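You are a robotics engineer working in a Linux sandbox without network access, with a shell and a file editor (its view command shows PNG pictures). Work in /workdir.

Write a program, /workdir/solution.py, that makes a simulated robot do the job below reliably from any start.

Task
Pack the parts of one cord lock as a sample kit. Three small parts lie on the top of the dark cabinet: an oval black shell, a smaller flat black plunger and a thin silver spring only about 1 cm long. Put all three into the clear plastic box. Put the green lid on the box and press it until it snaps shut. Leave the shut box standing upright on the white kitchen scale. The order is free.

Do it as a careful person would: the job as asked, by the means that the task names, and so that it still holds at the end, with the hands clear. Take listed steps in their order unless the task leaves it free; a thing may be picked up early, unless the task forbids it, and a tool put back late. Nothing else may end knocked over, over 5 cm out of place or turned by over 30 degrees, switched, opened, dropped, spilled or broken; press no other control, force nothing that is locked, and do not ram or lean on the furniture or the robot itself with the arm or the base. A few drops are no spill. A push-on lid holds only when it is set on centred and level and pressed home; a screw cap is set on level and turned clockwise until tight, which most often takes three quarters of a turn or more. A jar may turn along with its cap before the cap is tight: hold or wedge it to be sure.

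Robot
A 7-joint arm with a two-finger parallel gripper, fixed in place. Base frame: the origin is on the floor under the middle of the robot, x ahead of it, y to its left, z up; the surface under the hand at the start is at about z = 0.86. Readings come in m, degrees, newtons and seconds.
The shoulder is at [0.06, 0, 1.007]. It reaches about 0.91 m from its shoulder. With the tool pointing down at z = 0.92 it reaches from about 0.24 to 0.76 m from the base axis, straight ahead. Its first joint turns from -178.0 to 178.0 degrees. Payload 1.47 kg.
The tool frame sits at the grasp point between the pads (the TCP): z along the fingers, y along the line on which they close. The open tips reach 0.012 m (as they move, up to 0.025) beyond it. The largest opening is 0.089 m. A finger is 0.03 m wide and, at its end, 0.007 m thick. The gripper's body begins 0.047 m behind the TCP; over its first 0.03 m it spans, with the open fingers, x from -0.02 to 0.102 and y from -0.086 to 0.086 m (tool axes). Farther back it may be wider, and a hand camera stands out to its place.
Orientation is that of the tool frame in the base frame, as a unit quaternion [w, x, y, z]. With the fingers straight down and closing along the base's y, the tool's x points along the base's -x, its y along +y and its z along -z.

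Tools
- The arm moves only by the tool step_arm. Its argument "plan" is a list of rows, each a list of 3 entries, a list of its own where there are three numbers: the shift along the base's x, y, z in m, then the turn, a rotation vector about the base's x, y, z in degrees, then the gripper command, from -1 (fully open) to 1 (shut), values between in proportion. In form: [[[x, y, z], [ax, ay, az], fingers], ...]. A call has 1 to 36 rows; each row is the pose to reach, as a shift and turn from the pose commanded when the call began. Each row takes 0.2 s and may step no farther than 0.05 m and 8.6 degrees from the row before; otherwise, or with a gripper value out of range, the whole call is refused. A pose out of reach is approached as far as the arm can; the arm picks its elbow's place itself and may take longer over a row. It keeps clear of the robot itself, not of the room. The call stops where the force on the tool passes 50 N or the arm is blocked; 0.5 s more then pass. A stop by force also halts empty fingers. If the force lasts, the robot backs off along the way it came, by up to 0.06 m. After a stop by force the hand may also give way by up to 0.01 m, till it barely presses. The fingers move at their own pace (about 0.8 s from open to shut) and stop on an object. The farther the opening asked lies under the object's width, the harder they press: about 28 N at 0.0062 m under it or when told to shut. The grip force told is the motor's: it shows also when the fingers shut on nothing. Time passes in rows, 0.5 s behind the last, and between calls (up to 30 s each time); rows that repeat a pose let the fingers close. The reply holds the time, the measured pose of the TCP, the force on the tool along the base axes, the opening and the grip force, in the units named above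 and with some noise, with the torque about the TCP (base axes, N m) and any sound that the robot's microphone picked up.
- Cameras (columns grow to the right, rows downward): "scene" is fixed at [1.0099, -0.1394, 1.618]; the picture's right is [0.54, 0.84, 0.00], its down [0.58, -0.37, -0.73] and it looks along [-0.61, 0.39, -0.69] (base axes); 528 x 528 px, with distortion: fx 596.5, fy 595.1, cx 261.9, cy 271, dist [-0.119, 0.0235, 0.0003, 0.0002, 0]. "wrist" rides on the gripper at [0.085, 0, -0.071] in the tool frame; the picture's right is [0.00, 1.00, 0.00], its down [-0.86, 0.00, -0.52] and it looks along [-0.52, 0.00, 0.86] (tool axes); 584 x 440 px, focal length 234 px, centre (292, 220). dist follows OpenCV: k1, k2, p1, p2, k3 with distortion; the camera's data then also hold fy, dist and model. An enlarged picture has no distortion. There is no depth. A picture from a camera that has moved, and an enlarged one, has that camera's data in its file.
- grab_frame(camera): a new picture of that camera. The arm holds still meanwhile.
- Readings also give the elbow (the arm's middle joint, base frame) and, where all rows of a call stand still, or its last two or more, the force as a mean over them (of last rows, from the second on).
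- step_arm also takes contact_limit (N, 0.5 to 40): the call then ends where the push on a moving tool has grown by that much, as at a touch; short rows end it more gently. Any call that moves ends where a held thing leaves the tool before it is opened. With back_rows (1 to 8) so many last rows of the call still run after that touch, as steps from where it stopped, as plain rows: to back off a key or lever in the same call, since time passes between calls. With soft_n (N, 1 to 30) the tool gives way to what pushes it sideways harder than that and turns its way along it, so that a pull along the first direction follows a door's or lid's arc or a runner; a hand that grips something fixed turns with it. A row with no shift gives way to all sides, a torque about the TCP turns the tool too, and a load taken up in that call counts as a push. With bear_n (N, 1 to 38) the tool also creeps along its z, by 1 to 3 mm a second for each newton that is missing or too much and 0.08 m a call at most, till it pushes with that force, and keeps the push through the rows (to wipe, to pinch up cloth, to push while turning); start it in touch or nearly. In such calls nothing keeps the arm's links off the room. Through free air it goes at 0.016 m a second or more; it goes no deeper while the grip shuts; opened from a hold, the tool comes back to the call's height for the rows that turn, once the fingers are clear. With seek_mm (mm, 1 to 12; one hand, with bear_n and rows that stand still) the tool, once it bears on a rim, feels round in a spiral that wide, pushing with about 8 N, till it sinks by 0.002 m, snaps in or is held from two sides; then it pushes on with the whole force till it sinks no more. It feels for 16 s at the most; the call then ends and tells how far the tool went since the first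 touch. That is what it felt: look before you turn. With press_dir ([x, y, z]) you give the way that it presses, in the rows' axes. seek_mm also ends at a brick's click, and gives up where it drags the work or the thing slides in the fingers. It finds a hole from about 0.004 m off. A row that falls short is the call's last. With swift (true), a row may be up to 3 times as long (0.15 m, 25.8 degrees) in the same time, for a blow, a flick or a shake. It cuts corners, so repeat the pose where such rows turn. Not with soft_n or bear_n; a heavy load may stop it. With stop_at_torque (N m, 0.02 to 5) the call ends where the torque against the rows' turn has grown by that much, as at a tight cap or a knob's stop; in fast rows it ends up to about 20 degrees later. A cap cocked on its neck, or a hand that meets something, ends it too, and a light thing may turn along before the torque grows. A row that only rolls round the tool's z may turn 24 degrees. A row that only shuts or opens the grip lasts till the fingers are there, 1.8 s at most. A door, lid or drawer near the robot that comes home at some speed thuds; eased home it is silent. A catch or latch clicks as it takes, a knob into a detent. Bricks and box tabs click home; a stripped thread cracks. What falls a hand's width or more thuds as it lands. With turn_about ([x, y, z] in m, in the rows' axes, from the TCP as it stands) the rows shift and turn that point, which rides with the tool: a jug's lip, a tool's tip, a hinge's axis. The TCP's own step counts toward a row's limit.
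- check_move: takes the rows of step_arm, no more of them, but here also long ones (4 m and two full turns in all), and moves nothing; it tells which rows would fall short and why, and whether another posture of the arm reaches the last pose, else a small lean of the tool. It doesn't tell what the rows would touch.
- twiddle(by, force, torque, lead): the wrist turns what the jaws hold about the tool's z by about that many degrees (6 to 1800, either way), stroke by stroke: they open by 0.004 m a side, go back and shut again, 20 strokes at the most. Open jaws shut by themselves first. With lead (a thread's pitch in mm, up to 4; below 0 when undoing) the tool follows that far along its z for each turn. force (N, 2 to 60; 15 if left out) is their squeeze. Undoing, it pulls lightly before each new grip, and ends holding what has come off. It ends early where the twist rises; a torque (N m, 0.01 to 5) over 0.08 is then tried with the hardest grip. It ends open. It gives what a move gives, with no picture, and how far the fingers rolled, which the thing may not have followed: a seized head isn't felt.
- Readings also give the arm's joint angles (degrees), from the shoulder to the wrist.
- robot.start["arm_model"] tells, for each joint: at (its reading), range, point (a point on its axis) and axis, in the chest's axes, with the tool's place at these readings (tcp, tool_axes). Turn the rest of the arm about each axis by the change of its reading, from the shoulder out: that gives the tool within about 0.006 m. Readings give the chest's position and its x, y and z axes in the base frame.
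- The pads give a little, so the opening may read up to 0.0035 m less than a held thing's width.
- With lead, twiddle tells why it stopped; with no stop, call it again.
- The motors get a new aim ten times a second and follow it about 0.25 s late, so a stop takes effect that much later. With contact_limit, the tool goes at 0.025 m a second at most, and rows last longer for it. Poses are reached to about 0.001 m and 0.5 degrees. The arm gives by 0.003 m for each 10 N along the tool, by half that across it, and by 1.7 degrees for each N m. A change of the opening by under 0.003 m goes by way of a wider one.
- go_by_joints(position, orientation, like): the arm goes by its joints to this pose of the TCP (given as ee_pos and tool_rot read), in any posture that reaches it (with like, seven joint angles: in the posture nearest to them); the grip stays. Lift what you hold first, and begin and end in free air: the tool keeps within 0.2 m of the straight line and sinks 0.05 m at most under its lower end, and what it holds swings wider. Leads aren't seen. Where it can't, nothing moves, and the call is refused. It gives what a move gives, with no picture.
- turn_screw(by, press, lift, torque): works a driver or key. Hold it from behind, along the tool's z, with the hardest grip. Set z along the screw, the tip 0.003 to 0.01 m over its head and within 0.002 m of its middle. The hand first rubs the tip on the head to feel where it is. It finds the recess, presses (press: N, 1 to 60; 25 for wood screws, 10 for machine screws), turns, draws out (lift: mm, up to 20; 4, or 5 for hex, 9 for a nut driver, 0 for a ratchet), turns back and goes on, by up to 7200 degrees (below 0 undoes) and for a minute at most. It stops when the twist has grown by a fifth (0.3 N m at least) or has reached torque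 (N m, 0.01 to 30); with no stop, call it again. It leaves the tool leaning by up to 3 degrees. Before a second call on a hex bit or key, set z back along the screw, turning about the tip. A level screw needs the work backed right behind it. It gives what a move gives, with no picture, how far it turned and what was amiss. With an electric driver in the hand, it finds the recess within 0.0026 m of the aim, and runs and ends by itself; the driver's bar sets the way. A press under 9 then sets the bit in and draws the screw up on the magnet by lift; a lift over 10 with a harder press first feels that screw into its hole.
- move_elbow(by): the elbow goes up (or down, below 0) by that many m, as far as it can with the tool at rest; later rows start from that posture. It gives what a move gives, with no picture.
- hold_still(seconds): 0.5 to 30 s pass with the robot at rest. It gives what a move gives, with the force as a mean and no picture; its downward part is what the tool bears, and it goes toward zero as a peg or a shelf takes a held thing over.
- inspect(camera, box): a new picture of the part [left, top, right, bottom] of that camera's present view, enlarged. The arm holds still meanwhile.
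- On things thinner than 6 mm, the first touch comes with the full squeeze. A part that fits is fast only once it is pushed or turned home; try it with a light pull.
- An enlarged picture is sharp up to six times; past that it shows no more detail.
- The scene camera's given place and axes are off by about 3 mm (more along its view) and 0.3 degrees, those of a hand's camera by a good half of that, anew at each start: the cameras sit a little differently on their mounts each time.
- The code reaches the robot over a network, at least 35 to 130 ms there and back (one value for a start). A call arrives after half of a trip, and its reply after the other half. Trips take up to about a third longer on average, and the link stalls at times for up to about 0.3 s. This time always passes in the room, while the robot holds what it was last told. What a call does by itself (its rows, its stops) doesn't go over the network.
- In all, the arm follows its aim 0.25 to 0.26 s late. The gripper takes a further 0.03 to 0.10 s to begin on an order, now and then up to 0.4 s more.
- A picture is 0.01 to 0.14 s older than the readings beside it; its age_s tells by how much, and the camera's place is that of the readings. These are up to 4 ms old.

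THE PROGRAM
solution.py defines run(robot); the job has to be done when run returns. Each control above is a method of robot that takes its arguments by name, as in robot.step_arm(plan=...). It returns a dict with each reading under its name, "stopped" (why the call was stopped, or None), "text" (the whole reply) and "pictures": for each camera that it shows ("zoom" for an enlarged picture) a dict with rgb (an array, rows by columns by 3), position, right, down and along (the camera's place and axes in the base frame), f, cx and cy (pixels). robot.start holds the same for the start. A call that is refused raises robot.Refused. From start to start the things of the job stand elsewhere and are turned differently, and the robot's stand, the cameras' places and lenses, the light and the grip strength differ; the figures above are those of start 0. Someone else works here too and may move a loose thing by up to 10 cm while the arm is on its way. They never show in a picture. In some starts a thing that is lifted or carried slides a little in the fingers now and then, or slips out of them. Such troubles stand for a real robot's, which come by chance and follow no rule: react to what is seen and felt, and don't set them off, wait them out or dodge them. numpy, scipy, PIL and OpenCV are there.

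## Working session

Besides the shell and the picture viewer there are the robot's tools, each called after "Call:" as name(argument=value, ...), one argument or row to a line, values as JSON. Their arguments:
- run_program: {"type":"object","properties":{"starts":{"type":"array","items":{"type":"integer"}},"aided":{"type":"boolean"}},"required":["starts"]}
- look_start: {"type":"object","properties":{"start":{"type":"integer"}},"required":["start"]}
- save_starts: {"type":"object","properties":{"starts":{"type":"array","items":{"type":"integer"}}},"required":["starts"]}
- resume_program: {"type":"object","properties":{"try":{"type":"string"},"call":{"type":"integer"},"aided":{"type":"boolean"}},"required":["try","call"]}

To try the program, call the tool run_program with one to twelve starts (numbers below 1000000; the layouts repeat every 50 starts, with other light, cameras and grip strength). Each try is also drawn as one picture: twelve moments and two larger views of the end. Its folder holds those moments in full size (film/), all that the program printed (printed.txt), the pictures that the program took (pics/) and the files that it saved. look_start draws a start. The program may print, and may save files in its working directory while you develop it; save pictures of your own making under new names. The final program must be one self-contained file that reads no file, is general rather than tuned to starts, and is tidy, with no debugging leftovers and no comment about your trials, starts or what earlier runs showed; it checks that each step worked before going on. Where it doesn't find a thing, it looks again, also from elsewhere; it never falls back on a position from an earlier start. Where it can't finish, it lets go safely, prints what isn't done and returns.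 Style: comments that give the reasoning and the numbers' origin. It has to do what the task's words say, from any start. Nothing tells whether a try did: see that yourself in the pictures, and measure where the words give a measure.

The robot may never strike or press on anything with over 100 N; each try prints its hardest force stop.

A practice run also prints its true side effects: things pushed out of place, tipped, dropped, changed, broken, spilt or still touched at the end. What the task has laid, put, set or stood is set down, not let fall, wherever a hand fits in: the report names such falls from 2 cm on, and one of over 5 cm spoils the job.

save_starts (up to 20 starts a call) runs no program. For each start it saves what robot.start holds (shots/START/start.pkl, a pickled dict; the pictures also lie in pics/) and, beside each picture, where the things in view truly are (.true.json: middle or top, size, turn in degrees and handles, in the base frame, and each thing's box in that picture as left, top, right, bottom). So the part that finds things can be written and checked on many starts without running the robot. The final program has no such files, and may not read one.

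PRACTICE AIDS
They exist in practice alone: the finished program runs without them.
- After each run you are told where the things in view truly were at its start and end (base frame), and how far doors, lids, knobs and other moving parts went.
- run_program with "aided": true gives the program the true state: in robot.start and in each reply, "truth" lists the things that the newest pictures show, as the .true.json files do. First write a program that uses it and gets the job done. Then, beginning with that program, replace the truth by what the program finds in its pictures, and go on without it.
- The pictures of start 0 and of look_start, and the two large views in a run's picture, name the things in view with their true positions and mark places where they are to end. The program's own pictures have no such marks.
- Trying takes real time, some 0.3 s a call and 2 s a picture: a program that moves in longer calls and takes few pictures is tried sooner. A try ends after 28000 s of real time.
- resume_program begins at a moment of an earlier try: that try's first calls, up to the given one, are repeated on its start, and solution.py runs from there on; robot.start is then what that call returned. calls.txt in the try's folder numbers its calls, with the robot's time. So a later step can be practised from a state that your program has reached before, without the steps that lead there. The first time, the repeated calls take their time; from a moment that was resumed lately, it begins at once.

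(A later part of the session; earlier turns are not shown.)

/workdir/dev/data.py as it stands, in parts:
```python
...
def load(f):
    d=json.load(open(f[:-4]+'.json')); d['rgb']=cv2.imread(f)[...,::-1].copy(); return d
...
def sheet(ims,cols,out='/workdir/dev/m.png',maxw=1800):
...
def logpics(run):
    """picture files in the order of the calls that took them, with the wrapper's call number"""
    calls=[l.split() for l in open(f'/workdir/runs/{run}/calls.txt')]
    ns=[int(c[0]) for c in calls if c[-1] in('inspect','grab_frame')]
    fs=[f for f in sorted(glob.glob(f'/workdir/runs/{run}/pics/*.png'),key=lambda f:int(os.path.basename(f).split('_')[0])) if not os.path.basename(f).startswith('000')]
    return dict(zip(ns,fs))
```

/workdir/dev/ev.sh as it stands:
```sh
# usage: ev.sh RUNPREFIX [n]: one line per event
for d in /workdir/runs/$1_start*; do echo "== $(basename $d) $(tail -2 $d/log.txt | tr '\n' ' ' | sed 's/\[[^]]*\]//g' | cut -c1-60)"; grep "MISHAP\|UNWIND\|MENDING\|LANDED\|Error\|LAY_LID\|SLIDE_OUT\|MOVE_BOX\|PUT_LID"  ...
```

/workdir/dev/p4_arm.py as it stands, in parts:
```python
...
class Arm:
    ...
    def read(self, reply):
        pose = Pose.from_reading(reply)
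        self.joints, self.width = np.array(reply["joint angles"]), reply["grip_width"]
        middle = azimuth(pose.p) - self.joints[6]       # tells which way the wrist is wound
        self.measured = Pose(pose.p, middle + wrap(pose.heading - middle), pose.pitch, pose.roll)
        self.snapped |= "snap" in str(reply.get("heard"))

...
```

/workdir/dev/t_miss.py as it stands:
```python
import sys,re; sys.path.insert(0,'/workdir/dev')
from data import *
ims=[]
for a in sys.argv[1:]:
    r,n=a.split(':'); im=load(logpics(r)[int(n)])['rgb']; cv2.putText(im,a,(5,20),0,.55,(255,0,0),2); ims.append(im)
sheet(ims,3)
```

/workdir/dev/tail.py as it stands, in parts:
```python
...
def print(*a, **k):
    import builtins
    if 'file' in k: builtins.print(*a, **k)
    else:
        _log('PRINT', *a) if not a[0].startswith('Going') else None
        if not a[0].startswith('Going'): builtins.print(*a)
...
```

Call:
run_program(
  starts=[5,6,7,8,9,10,11,12,13,14,15,16],
  aided=true,
)

```text
start 5: the program ran to its end; ended at 318 s after 132 calls; force stops 0; side effects: none; picture: runs/063_start5/film.png
truly, at the start (base frame, m): cord lock shell middle [0.108, 0.481, 0.863], turned -97.0 degrees; spare lidded box middle [0.626, 0.412, 0.89], turned -61.0 degrees; cord lock plunger middle [0.261, 0.527, 0.862], turned -73.0 degrees; kitchen scale pan top [0.322, 0.679, 0.878], turned -45.0 degrees; lid middle [0.323, 0.242, 0.878], turned 45.0 degrees
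truly, at the end (base frame, m): cord lock shell middle [0.288, 0.677, 0.885], turned -134.0 degrees; spare lidded box middle [0.303, 0.656, 0.908], turned -45.0 degrees; cord lock plunger middle [0.328, 0.646, 0.884], turned -86.0 degrees; kitchen scale pan top [0.322, 0.679, 0.878], turned -45.0 degrees; lid middle [0.304, 0.657, 0.939], turned 135.0 degrees; kitchen scale tare button middle [0.287, 0.567, 0.879], slid to -0.0 (shut 0.0, open 0.002); kitchen scale middle [0.309, 0.667, 0.869], turned -45.0 degrees; left cabinet drawer middle [0.148, 0.535, 0.735], slid to 0.0 (shut 0.0, open 0.32)
truly, parts that move: kitchen scale tare button slides from 0 (shut) to 2 (open) mm: -0 at the start, -0 to -0 on the way, -0 at the end; left cabinet drawer slides from 0 (shut) to 320 (open) mm: 0 at the start, 0 to 0 on the way, 0 at the end; middle cabinet drawer slides from 0 (shut) to 320 (open) mm: 0 at the start, 0 to 0 on the way, 0 at the end; right cabinet drawer slides from 0 (shut) to 320 (open) mm: 0 at the start, 0 to 0 on the way, 0 at the end
Done: the three parts are in the shut box, which stands on the scale.

start 6: the program ran to its end; ended at 417 s after 196 calls; force stops 0; side effects: none; picture: runs/063_start6/film.png
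truly, at the start (base frame, m): cord lock shell middle [0.367, 0.399, 0.863], turned -102.0 degrees; spare lidded box middle [0.541, 0.496, 0.89], turned 115.0 degrees; cord lock plunger middle [0.255, 0.394, 0.862], turned -83.0 degrees; kitchen scale pan top [0.277, 0.558, 0.878], turned 0.0 degrees; kitchen scale middle [0.277, 0.54, 0.869], turned 0.0 degrees; kitchen scale tare button middle [0.332, 0.454, 0.879], slid to -0.0 (shut 0.0, open 0.002)
truly, at the end (base frame, m): cord lock shell middle [0.307, 0.539, 0.885], turned 90.0 degrees; spare lidded box middle [0.277, 0.541, 0.908], turned 0.0 degrees; cord lock plunger middle [0.257, 0.538, 0.884], turned 90.0 degrees; kitchen scale pan top [0.277, 0.558, 0.878], turned 0.0 degrees; lid middle [0.481, 0.388, 0.868], turned 12.0 degrees; kitchen scale tare button middle [0.332, 0.454, 0.879], slid to -0.0 (shut 0.0, open 0.002); kitchen scale middle [0.277, 0.54, 0.869], turned 0.0 degrees
truly, parts that move: kitchen scale tare button slides from 0 (shut) to 2 (open) mm: -0 at the start, -0 to -0 on the way, -0 at the end; left cabinet drawer slides from 0 (shut) to 320 (open) mm: 0 at the start, 0 to 0 on the way, 0 at the end; middle cabinet drawer slides from 0 (shut) to 320 (open) mm: 0 at the start, 0 to 0 on the way, 0 at the end
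Not done: the lid is not shut.

start 7: the program ran to its end; ended at 316 s after 128 calls; force stops 0; side effects: none; picture: runs/063_start7/film.png
truly, at the start (base frame, m): cord lock shell middle [0.346, 0.122, 0.863], turned -53.0 degrees; spare lidded box middle [0.695, -0.122, 0.89], turned 72.0 degrees; cord lock plunger middle [0.438, 0.073, 0.862], turned -126.0 degrees; kitchen scale pan top [0.658, 0.207, 0.878], turned -90.0 degrees; lid middle [0.35, -0.103, 0.878], turned 0.0 degrees; flask cup middle [0.68, -0.43, 1.092], turned 0.0 degrees; kitchen scale tare button middle [0.554, 0.152, 0.879], slid to -0.0 (shut 0.0, open 0.002); vacuum flask middle [0.68, -0.43, 0.986], turned 0.0 degrees; middle cabinet drawer middle [0.432, -0.07, 0.735], slid to 0.0 (shut 0.0, open 0.32); mug middle [0.468, -0.473, 0.907], turned 0.0 degrees
truly, at the end (base frame, m): cord lock shell middle [0.639, 0.182, 0.885], turned 180.0 degrees; spare lidded box middle [0.646, 0.208, 0.908], turned 90.0 degrees; cord lock plunger middle [0.641, 0.231, 0.884], turned -1.0 degrees; kitchen scale pan top [0.658, 0.207, 0.878], turned -90.0 degrees; lid middle [0.646, 0.208, 0.939], turned 90.0 degrees; kitchen scale tare button middle [0.554, 0.152, 0.879], slid to -0.0 (shut 0.0, open 0.002); kitchen scale middle [0.64, 0.207, 0.869], turned -90.0 degrees; left cabinet drawer middle [0.432, 0.224, 0.735], slid to 0.0 (shut 0.0, open 0.32)
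truly, parts that move: kitchen scale tare button slides from 0 (shut) to 2 (open) mm: -0 at the start, -0 to -0 on the way, -0 at the end; middle cabinet drawer slides from 0 (shut) to 320 (open) mm: 0 at the start, 0 to 0 on the way, 0 at the end; left cabinet drawer slides from 0 (shut) to 320 (open) mm: 0 at the start, 0 to 0 on the way, 0 at the end; right cabinet drawer slides from 0 (shut) to 320 (open) mm: 0 at the start, 0 to 0 on the way, 0 at the end
Done: the three parts are in the shut box, which stands on the scale.

start 8: the program ran to its end; ended at 316 s after 136 calls; force stops 0; side effects: none; picture: runs/063_start8/film.png
truly, at the start (base frame, m): cord lock shell middle [0.437, 0.432, 0.863], turned 57.0 degrees; spare lidded box middle [0.659, 0.484, 0.89], turned 14.0 degrees; cord lock plunger middle [0.445, 0.193, 0.862], turned -106.0 degrees; kitchen scale pan top [0.32, 0.597, 0.878], turned 0.0 degrees; lid middle [0.63, 0.289, 0.878], turned 90.0 degrees
truly, at the end (base frame, m): spare lidded box middle [0.321, 0.583, 0.908], turned 0.0 degrees; lid middle [0.321, 0.584, 0.939], turned 180.0 degrees; kitchen scale tare button middle [0.375, 0.493, 0.879], slid to -0.0 (shut 0.0, open 0.002); kitchen scale middle [0.32, 0.579, 0.869], turned 0.0 degrees
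truly, parts that move: kitchen scale tare button slides from 0 (shut) to 2 (open) mm: -0 at the start, -0 to -0 on the way, -0 at the end; middle cabinet drawer slides from 0 (shut) to 320 (open) mm: 0 at the start, 0 to 0 on the way, 0 at the end; left cabinet drawer slides from 0 (shut) to 320 (open) mm: 0 at the start, 0 to 0 on the way, 0 at the end
Done: the three parts are in the shut box, which stands on the scale.

start 9: the program ran to its end; ended at 590 s after 292 calls; force stops 0; side effects: none; picture: runs/063_start9/film.png
truly, at the start (base frame, m): cord lock shell middle [0.465, 0.236, 0.863], turned 61.0 degrees; spare lidded box middle [0.502, 0.464, 0.89], turned -178.0 degrees; kitchen scale pan top [0.269, 0.508, 0.878], turned 0.0 degrees; kitchen scale tare button middle [0.324, 0.404, 0.879], slid to -0.0 (shut 0.0, open 0.002); kitchen scale middle [0.269, 0.49, 0.869], turned 0.0 degrees; lid middle [0.579, 0.2, 0.878], turned 90.0 degrees
truly, at the end (base frame, m): spare lidded box middle [0.277, 0.493, 0.908], turned -180.0 degrees; lid middle [0.276, 0.493, 0.939], turned 0.0 degrees; kitchen scale tare button middle [0.324, 0.404, 0.879], slid to -0.0 (shut 0.0, open 0.002); kitchen scale middle [0.269, 0.49, 0.869], turned 0.0 degrees
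truly, parts that move: kitchen scale tare button slides from 0 (shut) to 2 (open) mm: -0 at the start, -0 to -0 on the way, -0 at the end; left cabinet drawer slides from 0 (shut) to 320 (open) mm: 0 at the start, 0 to 0 on the way, 0 at the end; middle cabinet drawer slides from 0 (shut) to 320 (open) mm: 0 at the start, 0 to 0 on the way, 0 at the end; right cabinet drawer slides from 0 (shut) to 320 (open) mm: 0 at the start, 0 to 0 on the way, 0 at the end
Done: the three parts are in the shut box, which stands on the scale.

start 10: the program ran to its end; ended at 350 s after 162 calls; force stops 0; side effects: none; picture: runs/063_start10/film.png
truly, at the start (base frame, m): cord lock shell middle [0.512, 0.255, 0.863], turned -58.0 degrees; spare lidded box middle [0.582, 0.571, 0.89], turned 112.0 degrees; cord lock plunger middle [0.385, 0.244, 0.862], turned 165.0 degrees; kitchen scale pan top [0.288, 0.508, 0.878], turned 0.0 degrees; lid middle [0.598, 0.2, 0.878], turned 90.0 degrees; kitchen scale tare button middle [0.343, 0.404, 0.879], slid to -0.0 (shut 0.0, open 0.002)
truly, at the end (base frame, m): cord lock shell middle [0.266, 0.479, 0.885], turned -89.0 degrees; spare lidded box middle [0.29, 0.487, 0.908], turned -179.0 degrees; kitchen scale pan top [0.288, 0.508, 0.878], turned 0.0 degrees; lid middle [0.29, 0.487, 0.937], turned 1.0 degrees; kitchen scale tare button middle [0.343, 0.404, 0.879], slid to -0.0 (shut 0.0, open 0.002); kitchen scale middle [0.288, 0.49, 0.869], turned 0.0 degrees
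truly, parts that move: kitchen scale tare button slides from 0 (shut) to 2 (open) mm: -0 at the start, -0 to -0 on the way, -0 at the end; left cabinet drawer slides from 0 (shut) to 320 (open) mm: 0 at the start, 0 to 0 on the way, 0 at the end; middle cabinet drawer slides from 0 (shut) to 320 (open) mm: 0 at the start, 0 to 0 on the way, 0 at the end
Done: the three parts are in the shut box, which stands on the scale.

start 11: the program ran to its end; ended at 310 s after 132 calls; force stops 0; side effects: none; picture: runs/063_start11/film.png
truly, at the start (base frame, m): cord lock shell middle [0.424, 0.228, 0.863], turned -43.0 degrees; spare lidded box middle [0.5, 0.492, 0.89], turned -75.0 degrees; cord lock plunger middle [0.422, 0.394, 0.862], turned -27.0 degrees; kitchen scale pan top [0.325, 0.558, 0.878], turned 0.0 degrees; kitchen scale tare button middle [0.38, 0.454, 0.879], slid to -0.0 (shut 0.0, open 0.002)
truly, at the end (base frame, m): cord lock shell middle [0.354, 0.538, 0.885], turned -91.0 degrees; spare lidded box middle [0.327, 0.541, 0.908], turned -180.0 degrees; lid middle [0.327, 0.541, 0.937], turned 0.0 degrees; kitchen scale tare button middle [0.38, 0.454, 0.879], slid to -0.0 (shut 0.0, open 0.002); kitchen scale middle [0.325, 0.54, 0.869], turned 0.0 degrees
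truly, parts that move: kitchen scale tare button slides from 0 (shut) to 2 (open) mm: -0 at the start, -0 to -0 on the way, -0 at the end; left cabinet drawer slides from 0 (shut) to 320 (open) mm: 0 at the start, 0 to 0 on the way, 0 at the end; middle cabinet drawer slides from 0 (shut) to 320 (open) mm: 0 at the start, 0 to 0 on the way, 0 at the end
Done: the three parts are in the shut box, which stands on the scale.

start 12: the program ran to its end; ended at 332 s after 146 calls; force stops 0; side effects: none; picture: runs/063_start12/film.png
truly, at the start (base frame, m): cord lock shell middle [0.492, 0.132, 0.863], turned -116.0 degrees; spare lidded box middle [0.736, 0.076, 0.89], turned 99.0 degrees; cord lock plunger middle [0.443, 0.318, 0.862], turned 69.0 degrees; kitchen scale pan top [0.658, 0.429, 0.878], turned -90.0 degrees; lid middle [0.35, 0.119, 0.878], turned 0.0 degrees; mug middle [0.468, -0.251, 0.907], turned 0.0 degrees; flask cup middle [0.68, -0.33, 1.092], turned 0.0 degrees
truly, at the end (base frame, m): cord lock shell middle [0.626, 0.443, 0.885], turned -173.0 degrees; spare lidded box middle [0.627, 0.416, 0.908], turned -82.0 degrees; cord lock plunger middle [0.633, 0.394, 0.884], turned 8.0 degrees; lid middle [0.628, 0.416, 0.939], turned -82.0 degrees; kitchen scale tare button middle [0.554, 0.374, 0.879], slid to -0.0 (shut 0.0, open 0.002); kitchen scale middle [0.64, 0.429, 0.869], turned -90.0 degrees; left cabinet drawer middle [0.432, 0.324, 0.735], slid to 0.0 (shut 0.0, open 0.32)
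truly, parts that move: kitchen scale tare button slides from 0 (shut) to 2 (open) mm: -0 at the start, -0 to -0 on the way, -0 at the end; left cabinet drawer slides from 0 (shut) to 320 (open) mm: 0 at the start, 0 to 0 on the way, 0 at the end; middle cabinet drawer slides from 0 (shut) to 320 (open) mm: 0 at the start, 0 to 0 on the way, 0 at the end; right cabinet drawer slides from 0 (shut) to 320 (open) mm: 0 at the start, 0 to 0 on the way, 0 at the end
Done: the three parts are in the shut box, which stands on the scale.

start 13: the program ran to its end; ended at 306 s after 127 calls; force stops 0; side effects: none; picture: runs/063_start13/film.png
truly, at the start (base frame, m): cord lock shell middle [0.425, 0.395, 0.863], turned -112.0 degrees; spare lidded box middle [0.605, 0.382, 0.89], turned -118.0 degrees; cord lock plunger middle [0.194, 0.331, 0.862], turned 135.0 degrees; kitchen scale pan top [0.339, 0.662, 0.878], turned -45.0 degrees; kitchen scale tare button middle [0.304, 0.55, 0.879], slid to -0.0 (shut 0.0, open 0.002)
truly, at the end (base frame, m): spare lidded box middle [0.329, 0.647, 0.908], turned -45.0 degrees; lid middle [0.329, 0.648, 0.939], turned 135.0 degrees; kitchen scale tare button middle [0.304, 0.55, 0.879], slid to -0.0 (shut 0.0, open 0.002); kitchen scale middle [0.326, 0.65, 0.869], turned -45.0 degrees
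truly, parts that move: kitchen scale tare button slides from 0 (shut) to 2 (open) mm: -0 at the start, -0 to -0 on the way, -0 at the end; left cabinet drawer slides from 0 (shut) to 320 (open) mm: 0 at the start, 0 to 0 on the way, 0 at the end; middle cabinet drawer slides from 0 (shut) to 320 (open) mm: 0 at the start, 0 to 0 on the way, 0 at the end; right cabinet drawer slides from 0 (shut) to 320 (open) mm: 0 at the start, 0 to 0 on the way, 0 at the end
Done: the three parts are in the shut box, which stands on the scale.

start 14: the program ran to its end; ended at 329 s after 146 calls; force stops 0; side effects: none; picture: runs/063_start14/film.png
truly, at the start (base frame, m): cord lock shell middle [0.348, -0.297, 0.863], turned -119.0 degrees; spare lidded box middle [0.547, -0.671, 0.89], turned 151.0 degrees; cord lock plunger middle [0.282, -0.354, 0.862], turned 28.0 degrees; kitchen scale pan top [0.606, -0.32, 0.878], turned -90.0 degrees; kitchen scale tare button middle [0.502, -0.375, 0.879], slid to -0.0 (shut 0.0, open 0.002); kitchen scale middle [0.588, -0.32, 0.869], turned -90.0 degrees
truly, at the end (base frame, m): cord lock shell middle [0.614, -0.352, 0.885], turned -16.0 degrees; spare lidded box middle [0.591, -0.327, 0.908], turned -89.0 degrees; kitchen scale pan top [0.606, -0.32, 0.878], turned -90.0 degrees; lid middle [0.592, -0.327, 0.939], turned 91.0 degrees; kitchen scale tare button middle [0.502, -0.375, 0.879], slid to -0.0 (shut 0.0, open 0.002); kitchen scale middle [0.588, -0.32, 0.869], turned -90.0 degrees
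truly, parts that move: kitchen scale tare button slides from 0 (shut) to 2 (open) mm: -0 at the start, -0 to -0 on the way, -0 at the end; left cabinet drawer slides from 0 (shut) to 320 (open) mm: 0 at the start, 0 to 0 on the way, 0 at the end
Done: the three parts are in the shut box, which stands on the scale.

start 15: the program ran to its end; ended at 306 s after 126 calls; force stops 0; side effects: none; picture: runs/063_start15/film.png
truly, at the start (base frame, m): cord lock shell middle [0.513, 0.243, 0.863], turned 162.0 degrees; spare lidded box middle [0.602, 0.602, 0.89], turned 177.0 degrees; cord lock plunger middle [0.428, 0.346, 0.862], turned -32.0 degrees; kitchen scale pan top [0.398, 0.608, 0.878], turned 0.0 degrees; kitchen scale tare button middle [0.453, 0.504, 0.879], slid to -0.0 (shut 0.0, open 0.002); kitchen scale middle [0.398, 0.59, 0.869], turned 0.0 degrees; lid middle [0.708, 0.3, 0.878], turned 90.0 degrees
truly, at the end (base frame, m): spare lidded box middle [0.397, 0.59, 0.908], turned -179.0 degrees; lid middle [0.397, 0.591, 0.939], turned -179.0 degrees; kitchen scale tare button middle [0.453, 0.504, 0.879], slid to -0.0 (shut 0.0, open 0.002); kitchen scale middle [0.398, 0.59, 0.869], turned 0.0 degrees
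truly, parts that move: kitchen scale tare button slides from 0 (shut) to 2 (open) mm: -0 at the start, -0 to -0 on the way, -0 at the end; left cabinet drawer slides from 0 (shut) to 320 (open) mm: 0 at the start, 0 to 0 on the way, 0 at the end; middle cabinet drawer slides from 0 (shut) to 320 (open) mm: 0 at the start, 0 to 0 on the way, 0 at the end; right cabinet drawer slides from 0 (shut) to 320 (open) mm: 0 at the start, 0 to 0 on the way, 0 at the end
Done: the three parts are in the shut box, which stands on the scale.

start 16: the program ran to its end; ended at 246 s after 101 calls; force stops 0; side effects: none; picture: runs/063_start16/film.png
truly, at the start (base frame, m): cord lock shell middle [0.387, 0.2, 0.863], turned -146.0 degrees; spare lidded box middle [0.653, 0.261, 0.89], turned -170.0 degrees; cord lock plunger middle [0.369, 0.227, 0.862], turned 12.0 degrees; kitchen scale pan top [0.432, 0.569, 0.878], turned -45.0 degrees; lid middle [0.433, 0.132, 0.878], turned 45.0 degrees
truly, at the end (base frame, m): spare lidded box middle [0.422, 0.558, 0.908], turned -46.0 degrees; lid middle [0.422, 0.558, 0.939], turned 134.0 degrees; kitchen scale tare button middle [0.397, 0.457, 0.879], slid to -0.0 (shut 0.0, open 0.002); kitchen scale middle [0.419, 0.556, 0.869], turned -45.0 degrees
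truly, parts that move: kitchen scale tare button slides from 0 (shut) to 2 (open) mm: -0 at the start, -0 to -0 on the way, -0 at the end; middle cabinet drawer slides from 0 (shut) to 320 (open) mm: 0 at the start, 0 to 0 on the way, 0 at the end; left cabinet drawer slides from 0 (shut) to 320 (open) mm: 0 at the start, 0 to 0 on the way, 0 at the end
Done: the three parts are in the shut box, which stands on the scale.
```

```bash
cd /workdir/dev; bash ev.sh 063 500 | grep -v "^==\|^$" | cut -c1-420; grep -n "PUT_LID" -A28 ../runs/063_start6/log.txt | grep -v match | cut -c1-175 | head -34; python t_miss.py $(grep "refine lid" ../runs/063_start6/log.txt | sed 's/\[ *\([0-9]*\).*/063_start6:\1/' | uniq | sed -n '2,4p')
```

```text
27 MOVE_BOX ; 107 PUT_LID ; 108 ! row 21: slip; 129 ! row 1: slip; (+3 repeats)
23 MOVE_BOX ; 61 ! row 7: slip; 117 PUT_LID ; (+1 repeats)
14 MENDING [-46. -52. 17. 116. 19. 107. -28.]; 32 MOVE_BOX ; 43 UNWIND [-146. -42. 144. 64. 23. 87. -88.]; 115 ! nohold lid; 131 PUT_LID ; (+3 repeats)
27 MOVE_BOX ; 110 PUT_LID ; (+1 repeats)
19 MOVE_BOX ; 25 ! row 14: slip; 100 ! row 8: slip; 131 PUT_LID ; (+3 repeats)
21 MOVE_BOX ; 67 SLIDE_OUT spring; 111 PUT_LID ; (+1 repeats)
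58 MOVE_BOX ; 82 PUT_LID ; 
37 MOVE_BOX ; 117 PUT_LID ; (+1 repeats)
66 MOVE_BOX ; 90 PUT_LID ; 91 ! row 20: slip; 108 ! inner; (+6 repeats)
31 MOVE_BOX ; 113 PUT_LID ; (+1 repeats)
23 MOVE_BOX ; 102 ! nohold lid; 119 PUT_LID ; (+1 repeats)
75 MOVE_BOX ; 77 ! the box has been moved; 114 ! row 5: slip; 230 ASIDE ; 277 PUT_LID ; (+2 repeats)
100:[ 90 207.4] PUT_LID 
101-[ 91 211.9]   STOP stopped in row 20: the held thing left the tool; the commanded pose is now the measured one
102-[ 91 211.9] MISHAP the arm stopped in row 20: the held thing left the tool
103-[ 91 211.9] LET_GO 
104-[ 91 211.9] MISHAP the fingers do not hold the load
105-[ 91 211.9] MISHAP the fingers do not hold the load
106-[ 92 213.3]   grip 0.0101 -> 0.0099
108-[ 95 217.2]   refine lid 0.84 (0.4817,0.3922,0.8769) h11.8 170.0x98.0  err along 1.5 across 4.0 yaw -0.2 tilt 180 z [0.86, 0.877]
110-[ 95 217.2]   refine lid 0.36 (0.4722,0.4034,0.9104) h11.5 170.0x98.0  err along -5.6 across 16.8 yaw -0.5 tilt 180 z [0.86, 0.877]
112-[ 95 217.2]   refine lid 0.34 (0.4731,0.4022,0.9069) h11.5 170.0x98.0  err along -4.9 across 15.5 yaw -0.5 tilt 180 z [0.86, 0.877]
113-[ 95 217.2]   refine lid 0.88 (0.4812,0.3921,0.8763) h12.1 170.0x98.0  err along 1.3 across 3.8 yaw 0.1 tilt 180 z [0.86, 0.877]
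114-[ 95 217.2]   refine lid 0.86 (0.4812,0.3920,0.8761) h12.1 170.0x98.0  err along 1.2 across 3.8 yaw 0.1 tilt 180 z [0.86, 0.877]
115-[ 95 217.2]   refine lid 0.77 (0.4796,0.3929,0.8815) h12.5 170.0x98.0  err along 0.4 across 5.5 yaw 0.5 tilt 180 z [0.86, 0.877]
117-[ 97 219.7]   refine lid 0.84 (0.4816,0.3912,0.8755) h11.7 170.0x98.0  err along 1.3 across 3.0 yaw -0.3 tilt 180 z [0.86, 0.877]
119-[ 97 219.7]   refine lid 0.35 (0.4706,0.3959,0.9164) h11.4 170.0x98.0  err along -8.6 across 9.8 yaw -0.6 tilt 180 z [0.86, 0.877]
121-[ 97 219.7]   refine lid 0.00 (0.5013,0.3991,0.9445) h12.0 170.0x98.0  err along 22.1 across 6.6 yaw 0.0 tilt 180 z [0.86, 0.877]
122-[ 97 219.7]   refine lid 0.84 (0.4812,0.3913,0.8755) h11.7 170.0x98.0  err along 1.0 across 3.0 yaw -0.3 tilt 180 z [0.86, 0.877]
123-[ 97 219.7]   refine lid 0.78 (0.4808,0.3925,0.8804) h11.7 170.0x98.0  err along 1.0 across 2.1 yaw -0.3 tilt 180 z [0.86, 0.877]
124-[ 97 219.7]   refine lid 0.77 (0.4808,0.3925,0.8802) h11.7 170.0x98.0  err along 1.0 across 2.1 yaw -0.3 tilt 180 z [0.86, 0.877]
127-[ 99 222.8]   refine box 1.00 (0.2763,0.5444,0.9383) h0.2 162.0x90.0  err along -0.7 across 3.4 yaw 0.2 tilt 0 z [0.878, 0.939]
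128-[ 99 222.8]   CHECK scale
```

View /workdir/dev/m.png

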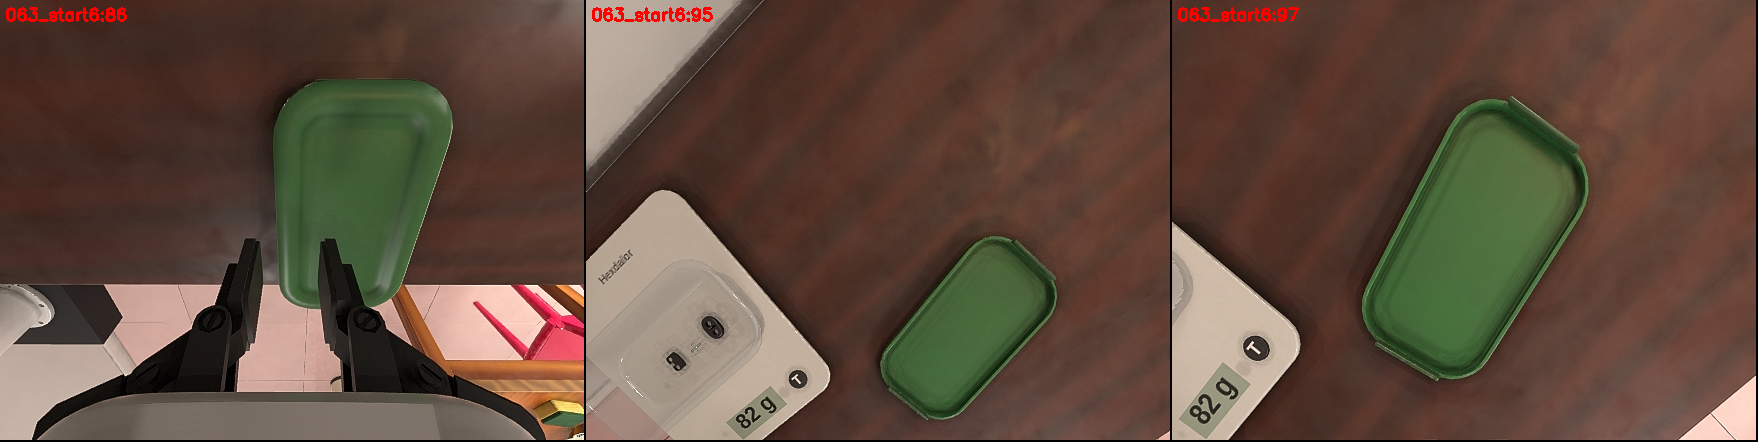

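```bash
cd /workdir/dev && python - <<'EOF'
import glob,re,os,collections
tot=collections.Counter()
for r in sorted(glob.glob('/workdir/runs/0[2-6]*_start*')):
    if not os.path.exists(r+'/log.txt'): continue
    L=open(r+'/log.txt').read().split('\n'); ctx=None; pend=None; seen=False
    for l in L:
        m=re.search(r'\] (PUT_LID|MOVE_LID|PACK|MOVE_BOX|FETCH_LID)',l)
        if m: ctx=m[1]; seen|=ctx=='PUT_LID'
        if 'INJECT' in l: inj=True
        if 'MISHAP the arm stopped' in l and 'left the tool' in l and ctx in('PUT_LID','MOVE_LID','FETCH_LID'):
            pend=(ctx,'inj' if 'row 0:' in l else 'nat',int(re.search(r'row (\d+)',l)[1]))
        m=re.search(r'refine lid.*tilt (\d+) z \[([^]]*)\]',l)
        if m and pend:
            t=int(m[1]); k='down' if t>120 else 'steep' if t>45 else 'ok'
            tot[pend[0],pend[1],k]+=1
            if k!='ok': print(os.path.basename(r),pend,t,m[2])
            pend=None
    tot['runs with lid']+=seen
for k in sorted(tot,key=str): print(k,tot[k])
EOF
cat x_droplid.py; grep -n "" ../runs/063_start6/calls.txt | sed -n '93,104p' | cut -c1-80
```

```text
046_start3 ('MOVE_LID', 'inj', 0) 180 0.86, 0.877
046_start7 ('PUT_LID', 'inj', 0) 47 0.854, 0.968
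048_start19 ('PUT_LID', 'inj', 0) 180 0.86, 0.877
048_start19 ('PUT_LID', 'inj', 0) 174 0.86, 0.896
048_start19 ('MOVE_LID', 'inj', 0) 180 0.86, 0.877
048_start24 ('PUT_LID', 'inj', 0) 61 0.847, 1.005
048_start31 ('PUT_LID', 'nat', 18) 175 0.858, 0.892
048_start32 ('PUT_LID', 'inj', 0) 180 0.86, 0.877
063_start6 ('PUT_LID', 'nat', 20) 180 0.86, 0.877
('FETCH_LID', 'nat', 'ok') 1
('MOVE_LID', 'inj', 'down') 2
('MOVE_LID', 'inj', 'ok') 17
('MOVE_LID', 'nat', 'ok') 7
('PUT_LID', 'inj', 'down') 3
('PUT_LID', 'inj', 'ok') 39
('PUT_LID', 'inj', 'steep') 2
('PUT_LID', 'nat', 'down') 2
('PUT_LID', 'nat', 'ok') 26
runs with lid 88
DROPS = {'lid': 3, 'box': 2}; RANGE = {'lid': (0.02, 0.16), 'box': (0.03, 0.17)}
Job.contents = lambda j, b: set(PARTS)
93:93 214.4 s step_arm
94:94 217.2 s step_arm
95:95 217.2 s inspect
96:96 219.7 s step_arm
97:97 219.7 s inspect
98:98 222.8 s step_arm
99:99 222.8 s inspect
100:100 224.9 s step_arm
101:101 224.9 s inspect
102:102 228.2 s step_arm
103:103 228.3 s inspect
104:104 231.6 s step_arm
```

```bash
cd /workdir/dev && python - <<'EOF'
import sys; sys.path.insert(0,'/workdir/dev')
from data import *
P=logpics('063_start6'); ks=[k for k in P if k>=95][:14]; print(ks)
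ims=[]
for k in ks:
    d=load(P[k]); im=d['rgb']; cv2.putText(im,str(k),(5,20),0,.6,(255,0,0),2)
    g=im[...,1].astype(int)-im[...,0]
    if (g>20).mean()>.03: ims.append(im)
a=load(P[97])['rgb'][80:400,150:470]
sheet([cv2.resize(a,None,fx=1.4,fy=1.4,interpolation=cv2.INTER_CUBIC)*1.3]+ims[2:4],3)
EOF
```

```text
[95, 97, 99, 101, 103, 105, 107, 112, 114, 116, 118, 120, 125, 127]
```

View /workdir/dev/m.png

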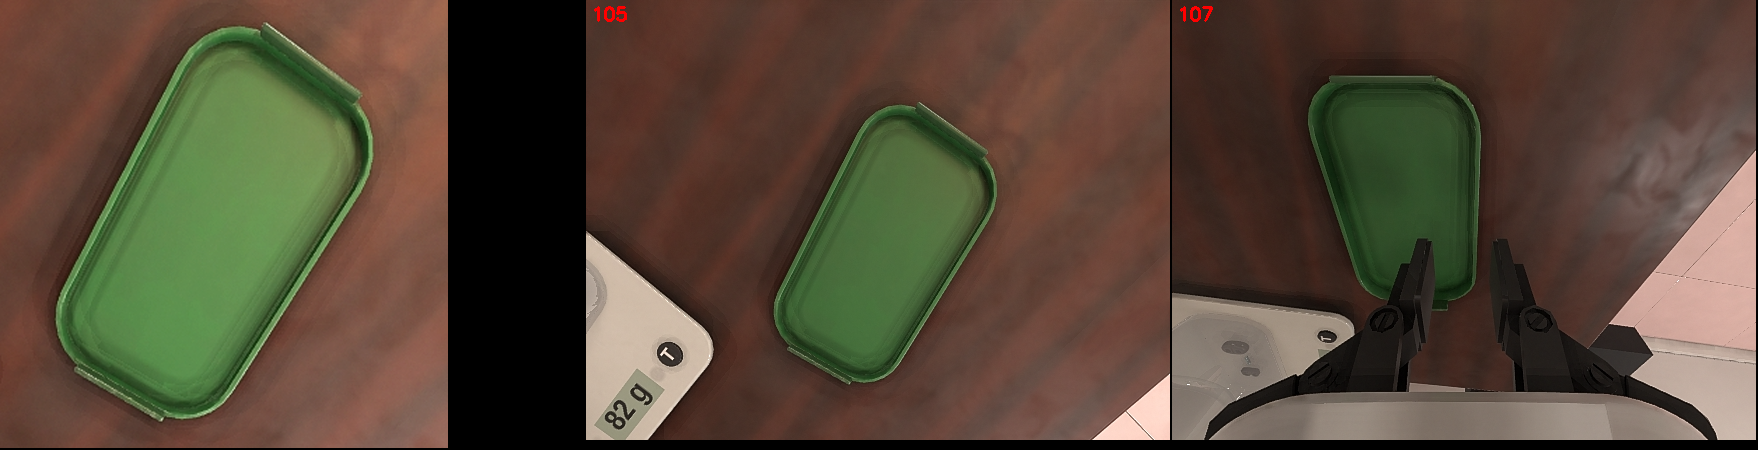

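```bash
cd /workdir/dev && for r in 048_start31 048_start19 046_start3; do echo == $r; awk '/tilt 1[78][0-9] z/ && /refine lid/{on=1} on' ../runs/$r/log.txt | grep "feel\|grip 0.0000\|MISHAP\|LID" | cut -c1-110 | head -9; done; python - <<'EOF'
import pickle
s=pickle.load(open('/workdir/shots/0/start.pkl','rb'))
m=s['arm_model']; print(m if len(str(m))<1500 else str(m)[:1500])
EOF
ls *.py | tr '\n' ' '
```

```text
== 048_start31
[159 331.3] FETCH_LID 
[166 351.3]   feel -8.7 xy err 0.9 at (0.4611,0.3097,0.8993) h109.0 p-0.3 r-0.2 w 0.0298
[168 354.3]   grip 0.0000 -> 0.0028
[168 354.3] MISHAP the fingers do not hold the lid
[172 362.1] FETCH_LID 
[179 380.9]   feel -6.6 xy err 0.9 at (0.5444,0.3420,0.8911) h108.6 p-0.1 r-0.3 w 0.0302
[181 383.9]   grip 0.0000 -> 0.0028
[181 383.9] MISHAP the fingers do not hold the lid
[185 391.9] FETCH_LID 
== 048_start19
[ 86 162.5] FETCH_LID 
[ 93 180.9]   feel -8.2 xy err 0.6 at (0.4872,0.1255,0.8916) h96.8 p-0.1 r0.1 w 0.03
[ 95 183.6]   grip 0.0000 -> 0.0029
[ 95 183.6] MISHAP the fingers do not hold the lid
[ 99 191.5] FETCH_LID 
[106 209.5]   feel -8.4 xy err 0.6 at (0.5799,0.1367,0.8915) h-83.7 p-0.1 r0.1 w 0.03
[108 212.2]   grip 0.0000 -> 0.0025
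[108 212.2] MISHAP the fingers do not hold the lid
[112 221.5] FETCH_LID 
== 046_start3
[ 63 136.0] FETCH_LID 
[ 70 154.6]   feel -inf xy err 1.7 at (0.5055,0.3725,0.8977) h-17.0 p-0.1 r0.1 w 0.0301
[ 70 154.6] MISHAP the inner finger did not come down on the lid
[ 74 162.6] FETCH_LID 
[ 81 181.5]   feel -inf xy err 1.1 at (0.4803,0.2917,0.8966) h-17.0 p-0.1 r0.4 w 0.0298
[ 81 181.5] MISHAP the inner finger did not come down on the lid
[ 85 189.6] FETCH_LID 
[ 93 210.2]   feel -inf xy err 0.2 at (0.4795,0.2908,0.8955) h162.9 p-0.2 r0.0 w 0.0299
[ 93 210.2] MISHAP the inner finger did not come down on the lid
{'at': [91.13, -39.55, -42.98, 88.49, -29.79, 119.07, -140.08], 'range': [[-175.0, 175.0], [-116.0, 118.0], [-175.0, 175.0], [-3.0, 181.0], [-175.0, 175.0], [-95.0, 178.0], [-175.0, 175.0]], 'point': [[0.06, 0.0, 0.0], [0.06, 0.0, 0.0], [0.0637, -0.1865, 0.2259], [0.0989, -0.1562, 0.2504], [0.3281, -0.0148, 0.4756], [0.3281, -0.0148, 0.4756], [0.3865, 0.034, 0.3787]], 'axis': [[0.0, 0.0, 1.0], [-0.9998, -0.0198, 0.0], [0.0126, -0.6367, 0.771], [-0.7419, 0.511, 0.4341], [0.6705, 0.5605, 0.4861], [-0.6413, 0.7673, -0.0001], [0.0002, 0.0, -1.0]], 'slides': [False, False, False, False, False, False, False], 'tcp': [0.3865, 0.034, 0.2289], 'tool_axes': [[-1.0, 0.0005, -0.0002], [0.0005, 1.0, 0.0], [0.0002, 0.0, -1.0]]}
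collect.py cont.py data.py e1.py e10.py e11.py e12.py e13.py e14.py e2.py e3.py e4.py e5.py e6.py e7.py e8.py e9.py ed.py lib0.py mont.py old_p3.py ortho0.py p0_head.py p1_geom.py p2_vision.py p3_parts.py p4_arm.py p5_room.py p6_job.py rough.py sheet.py t_box.py t_box2.py t_cab.py t_cab2.py t_cab3.py t_cab4.py t_cab5.py t_cam.py t_coil.py t_dark.py t_far.py t_hid.py t_hue.py t_hull.py t_in.py t_in2.py t_in3.py t_in4.py t_in5.py t_lay.py t_meas.py t_miss.py t_out.py t_part.py t_place.py t_reach.py t_ref.py t_s.py t_sc.py t_sc2.py t_shape.py t_sp.py t_sp2.py t_touch.py t_touch2.py tail.py truth.py x_box.py x_carry.py x_drop.py x_droplid.py x_droppart.py x_hull.py x_lid.py x_mend.py x_push.py x_slide.py x_spr.py 
```

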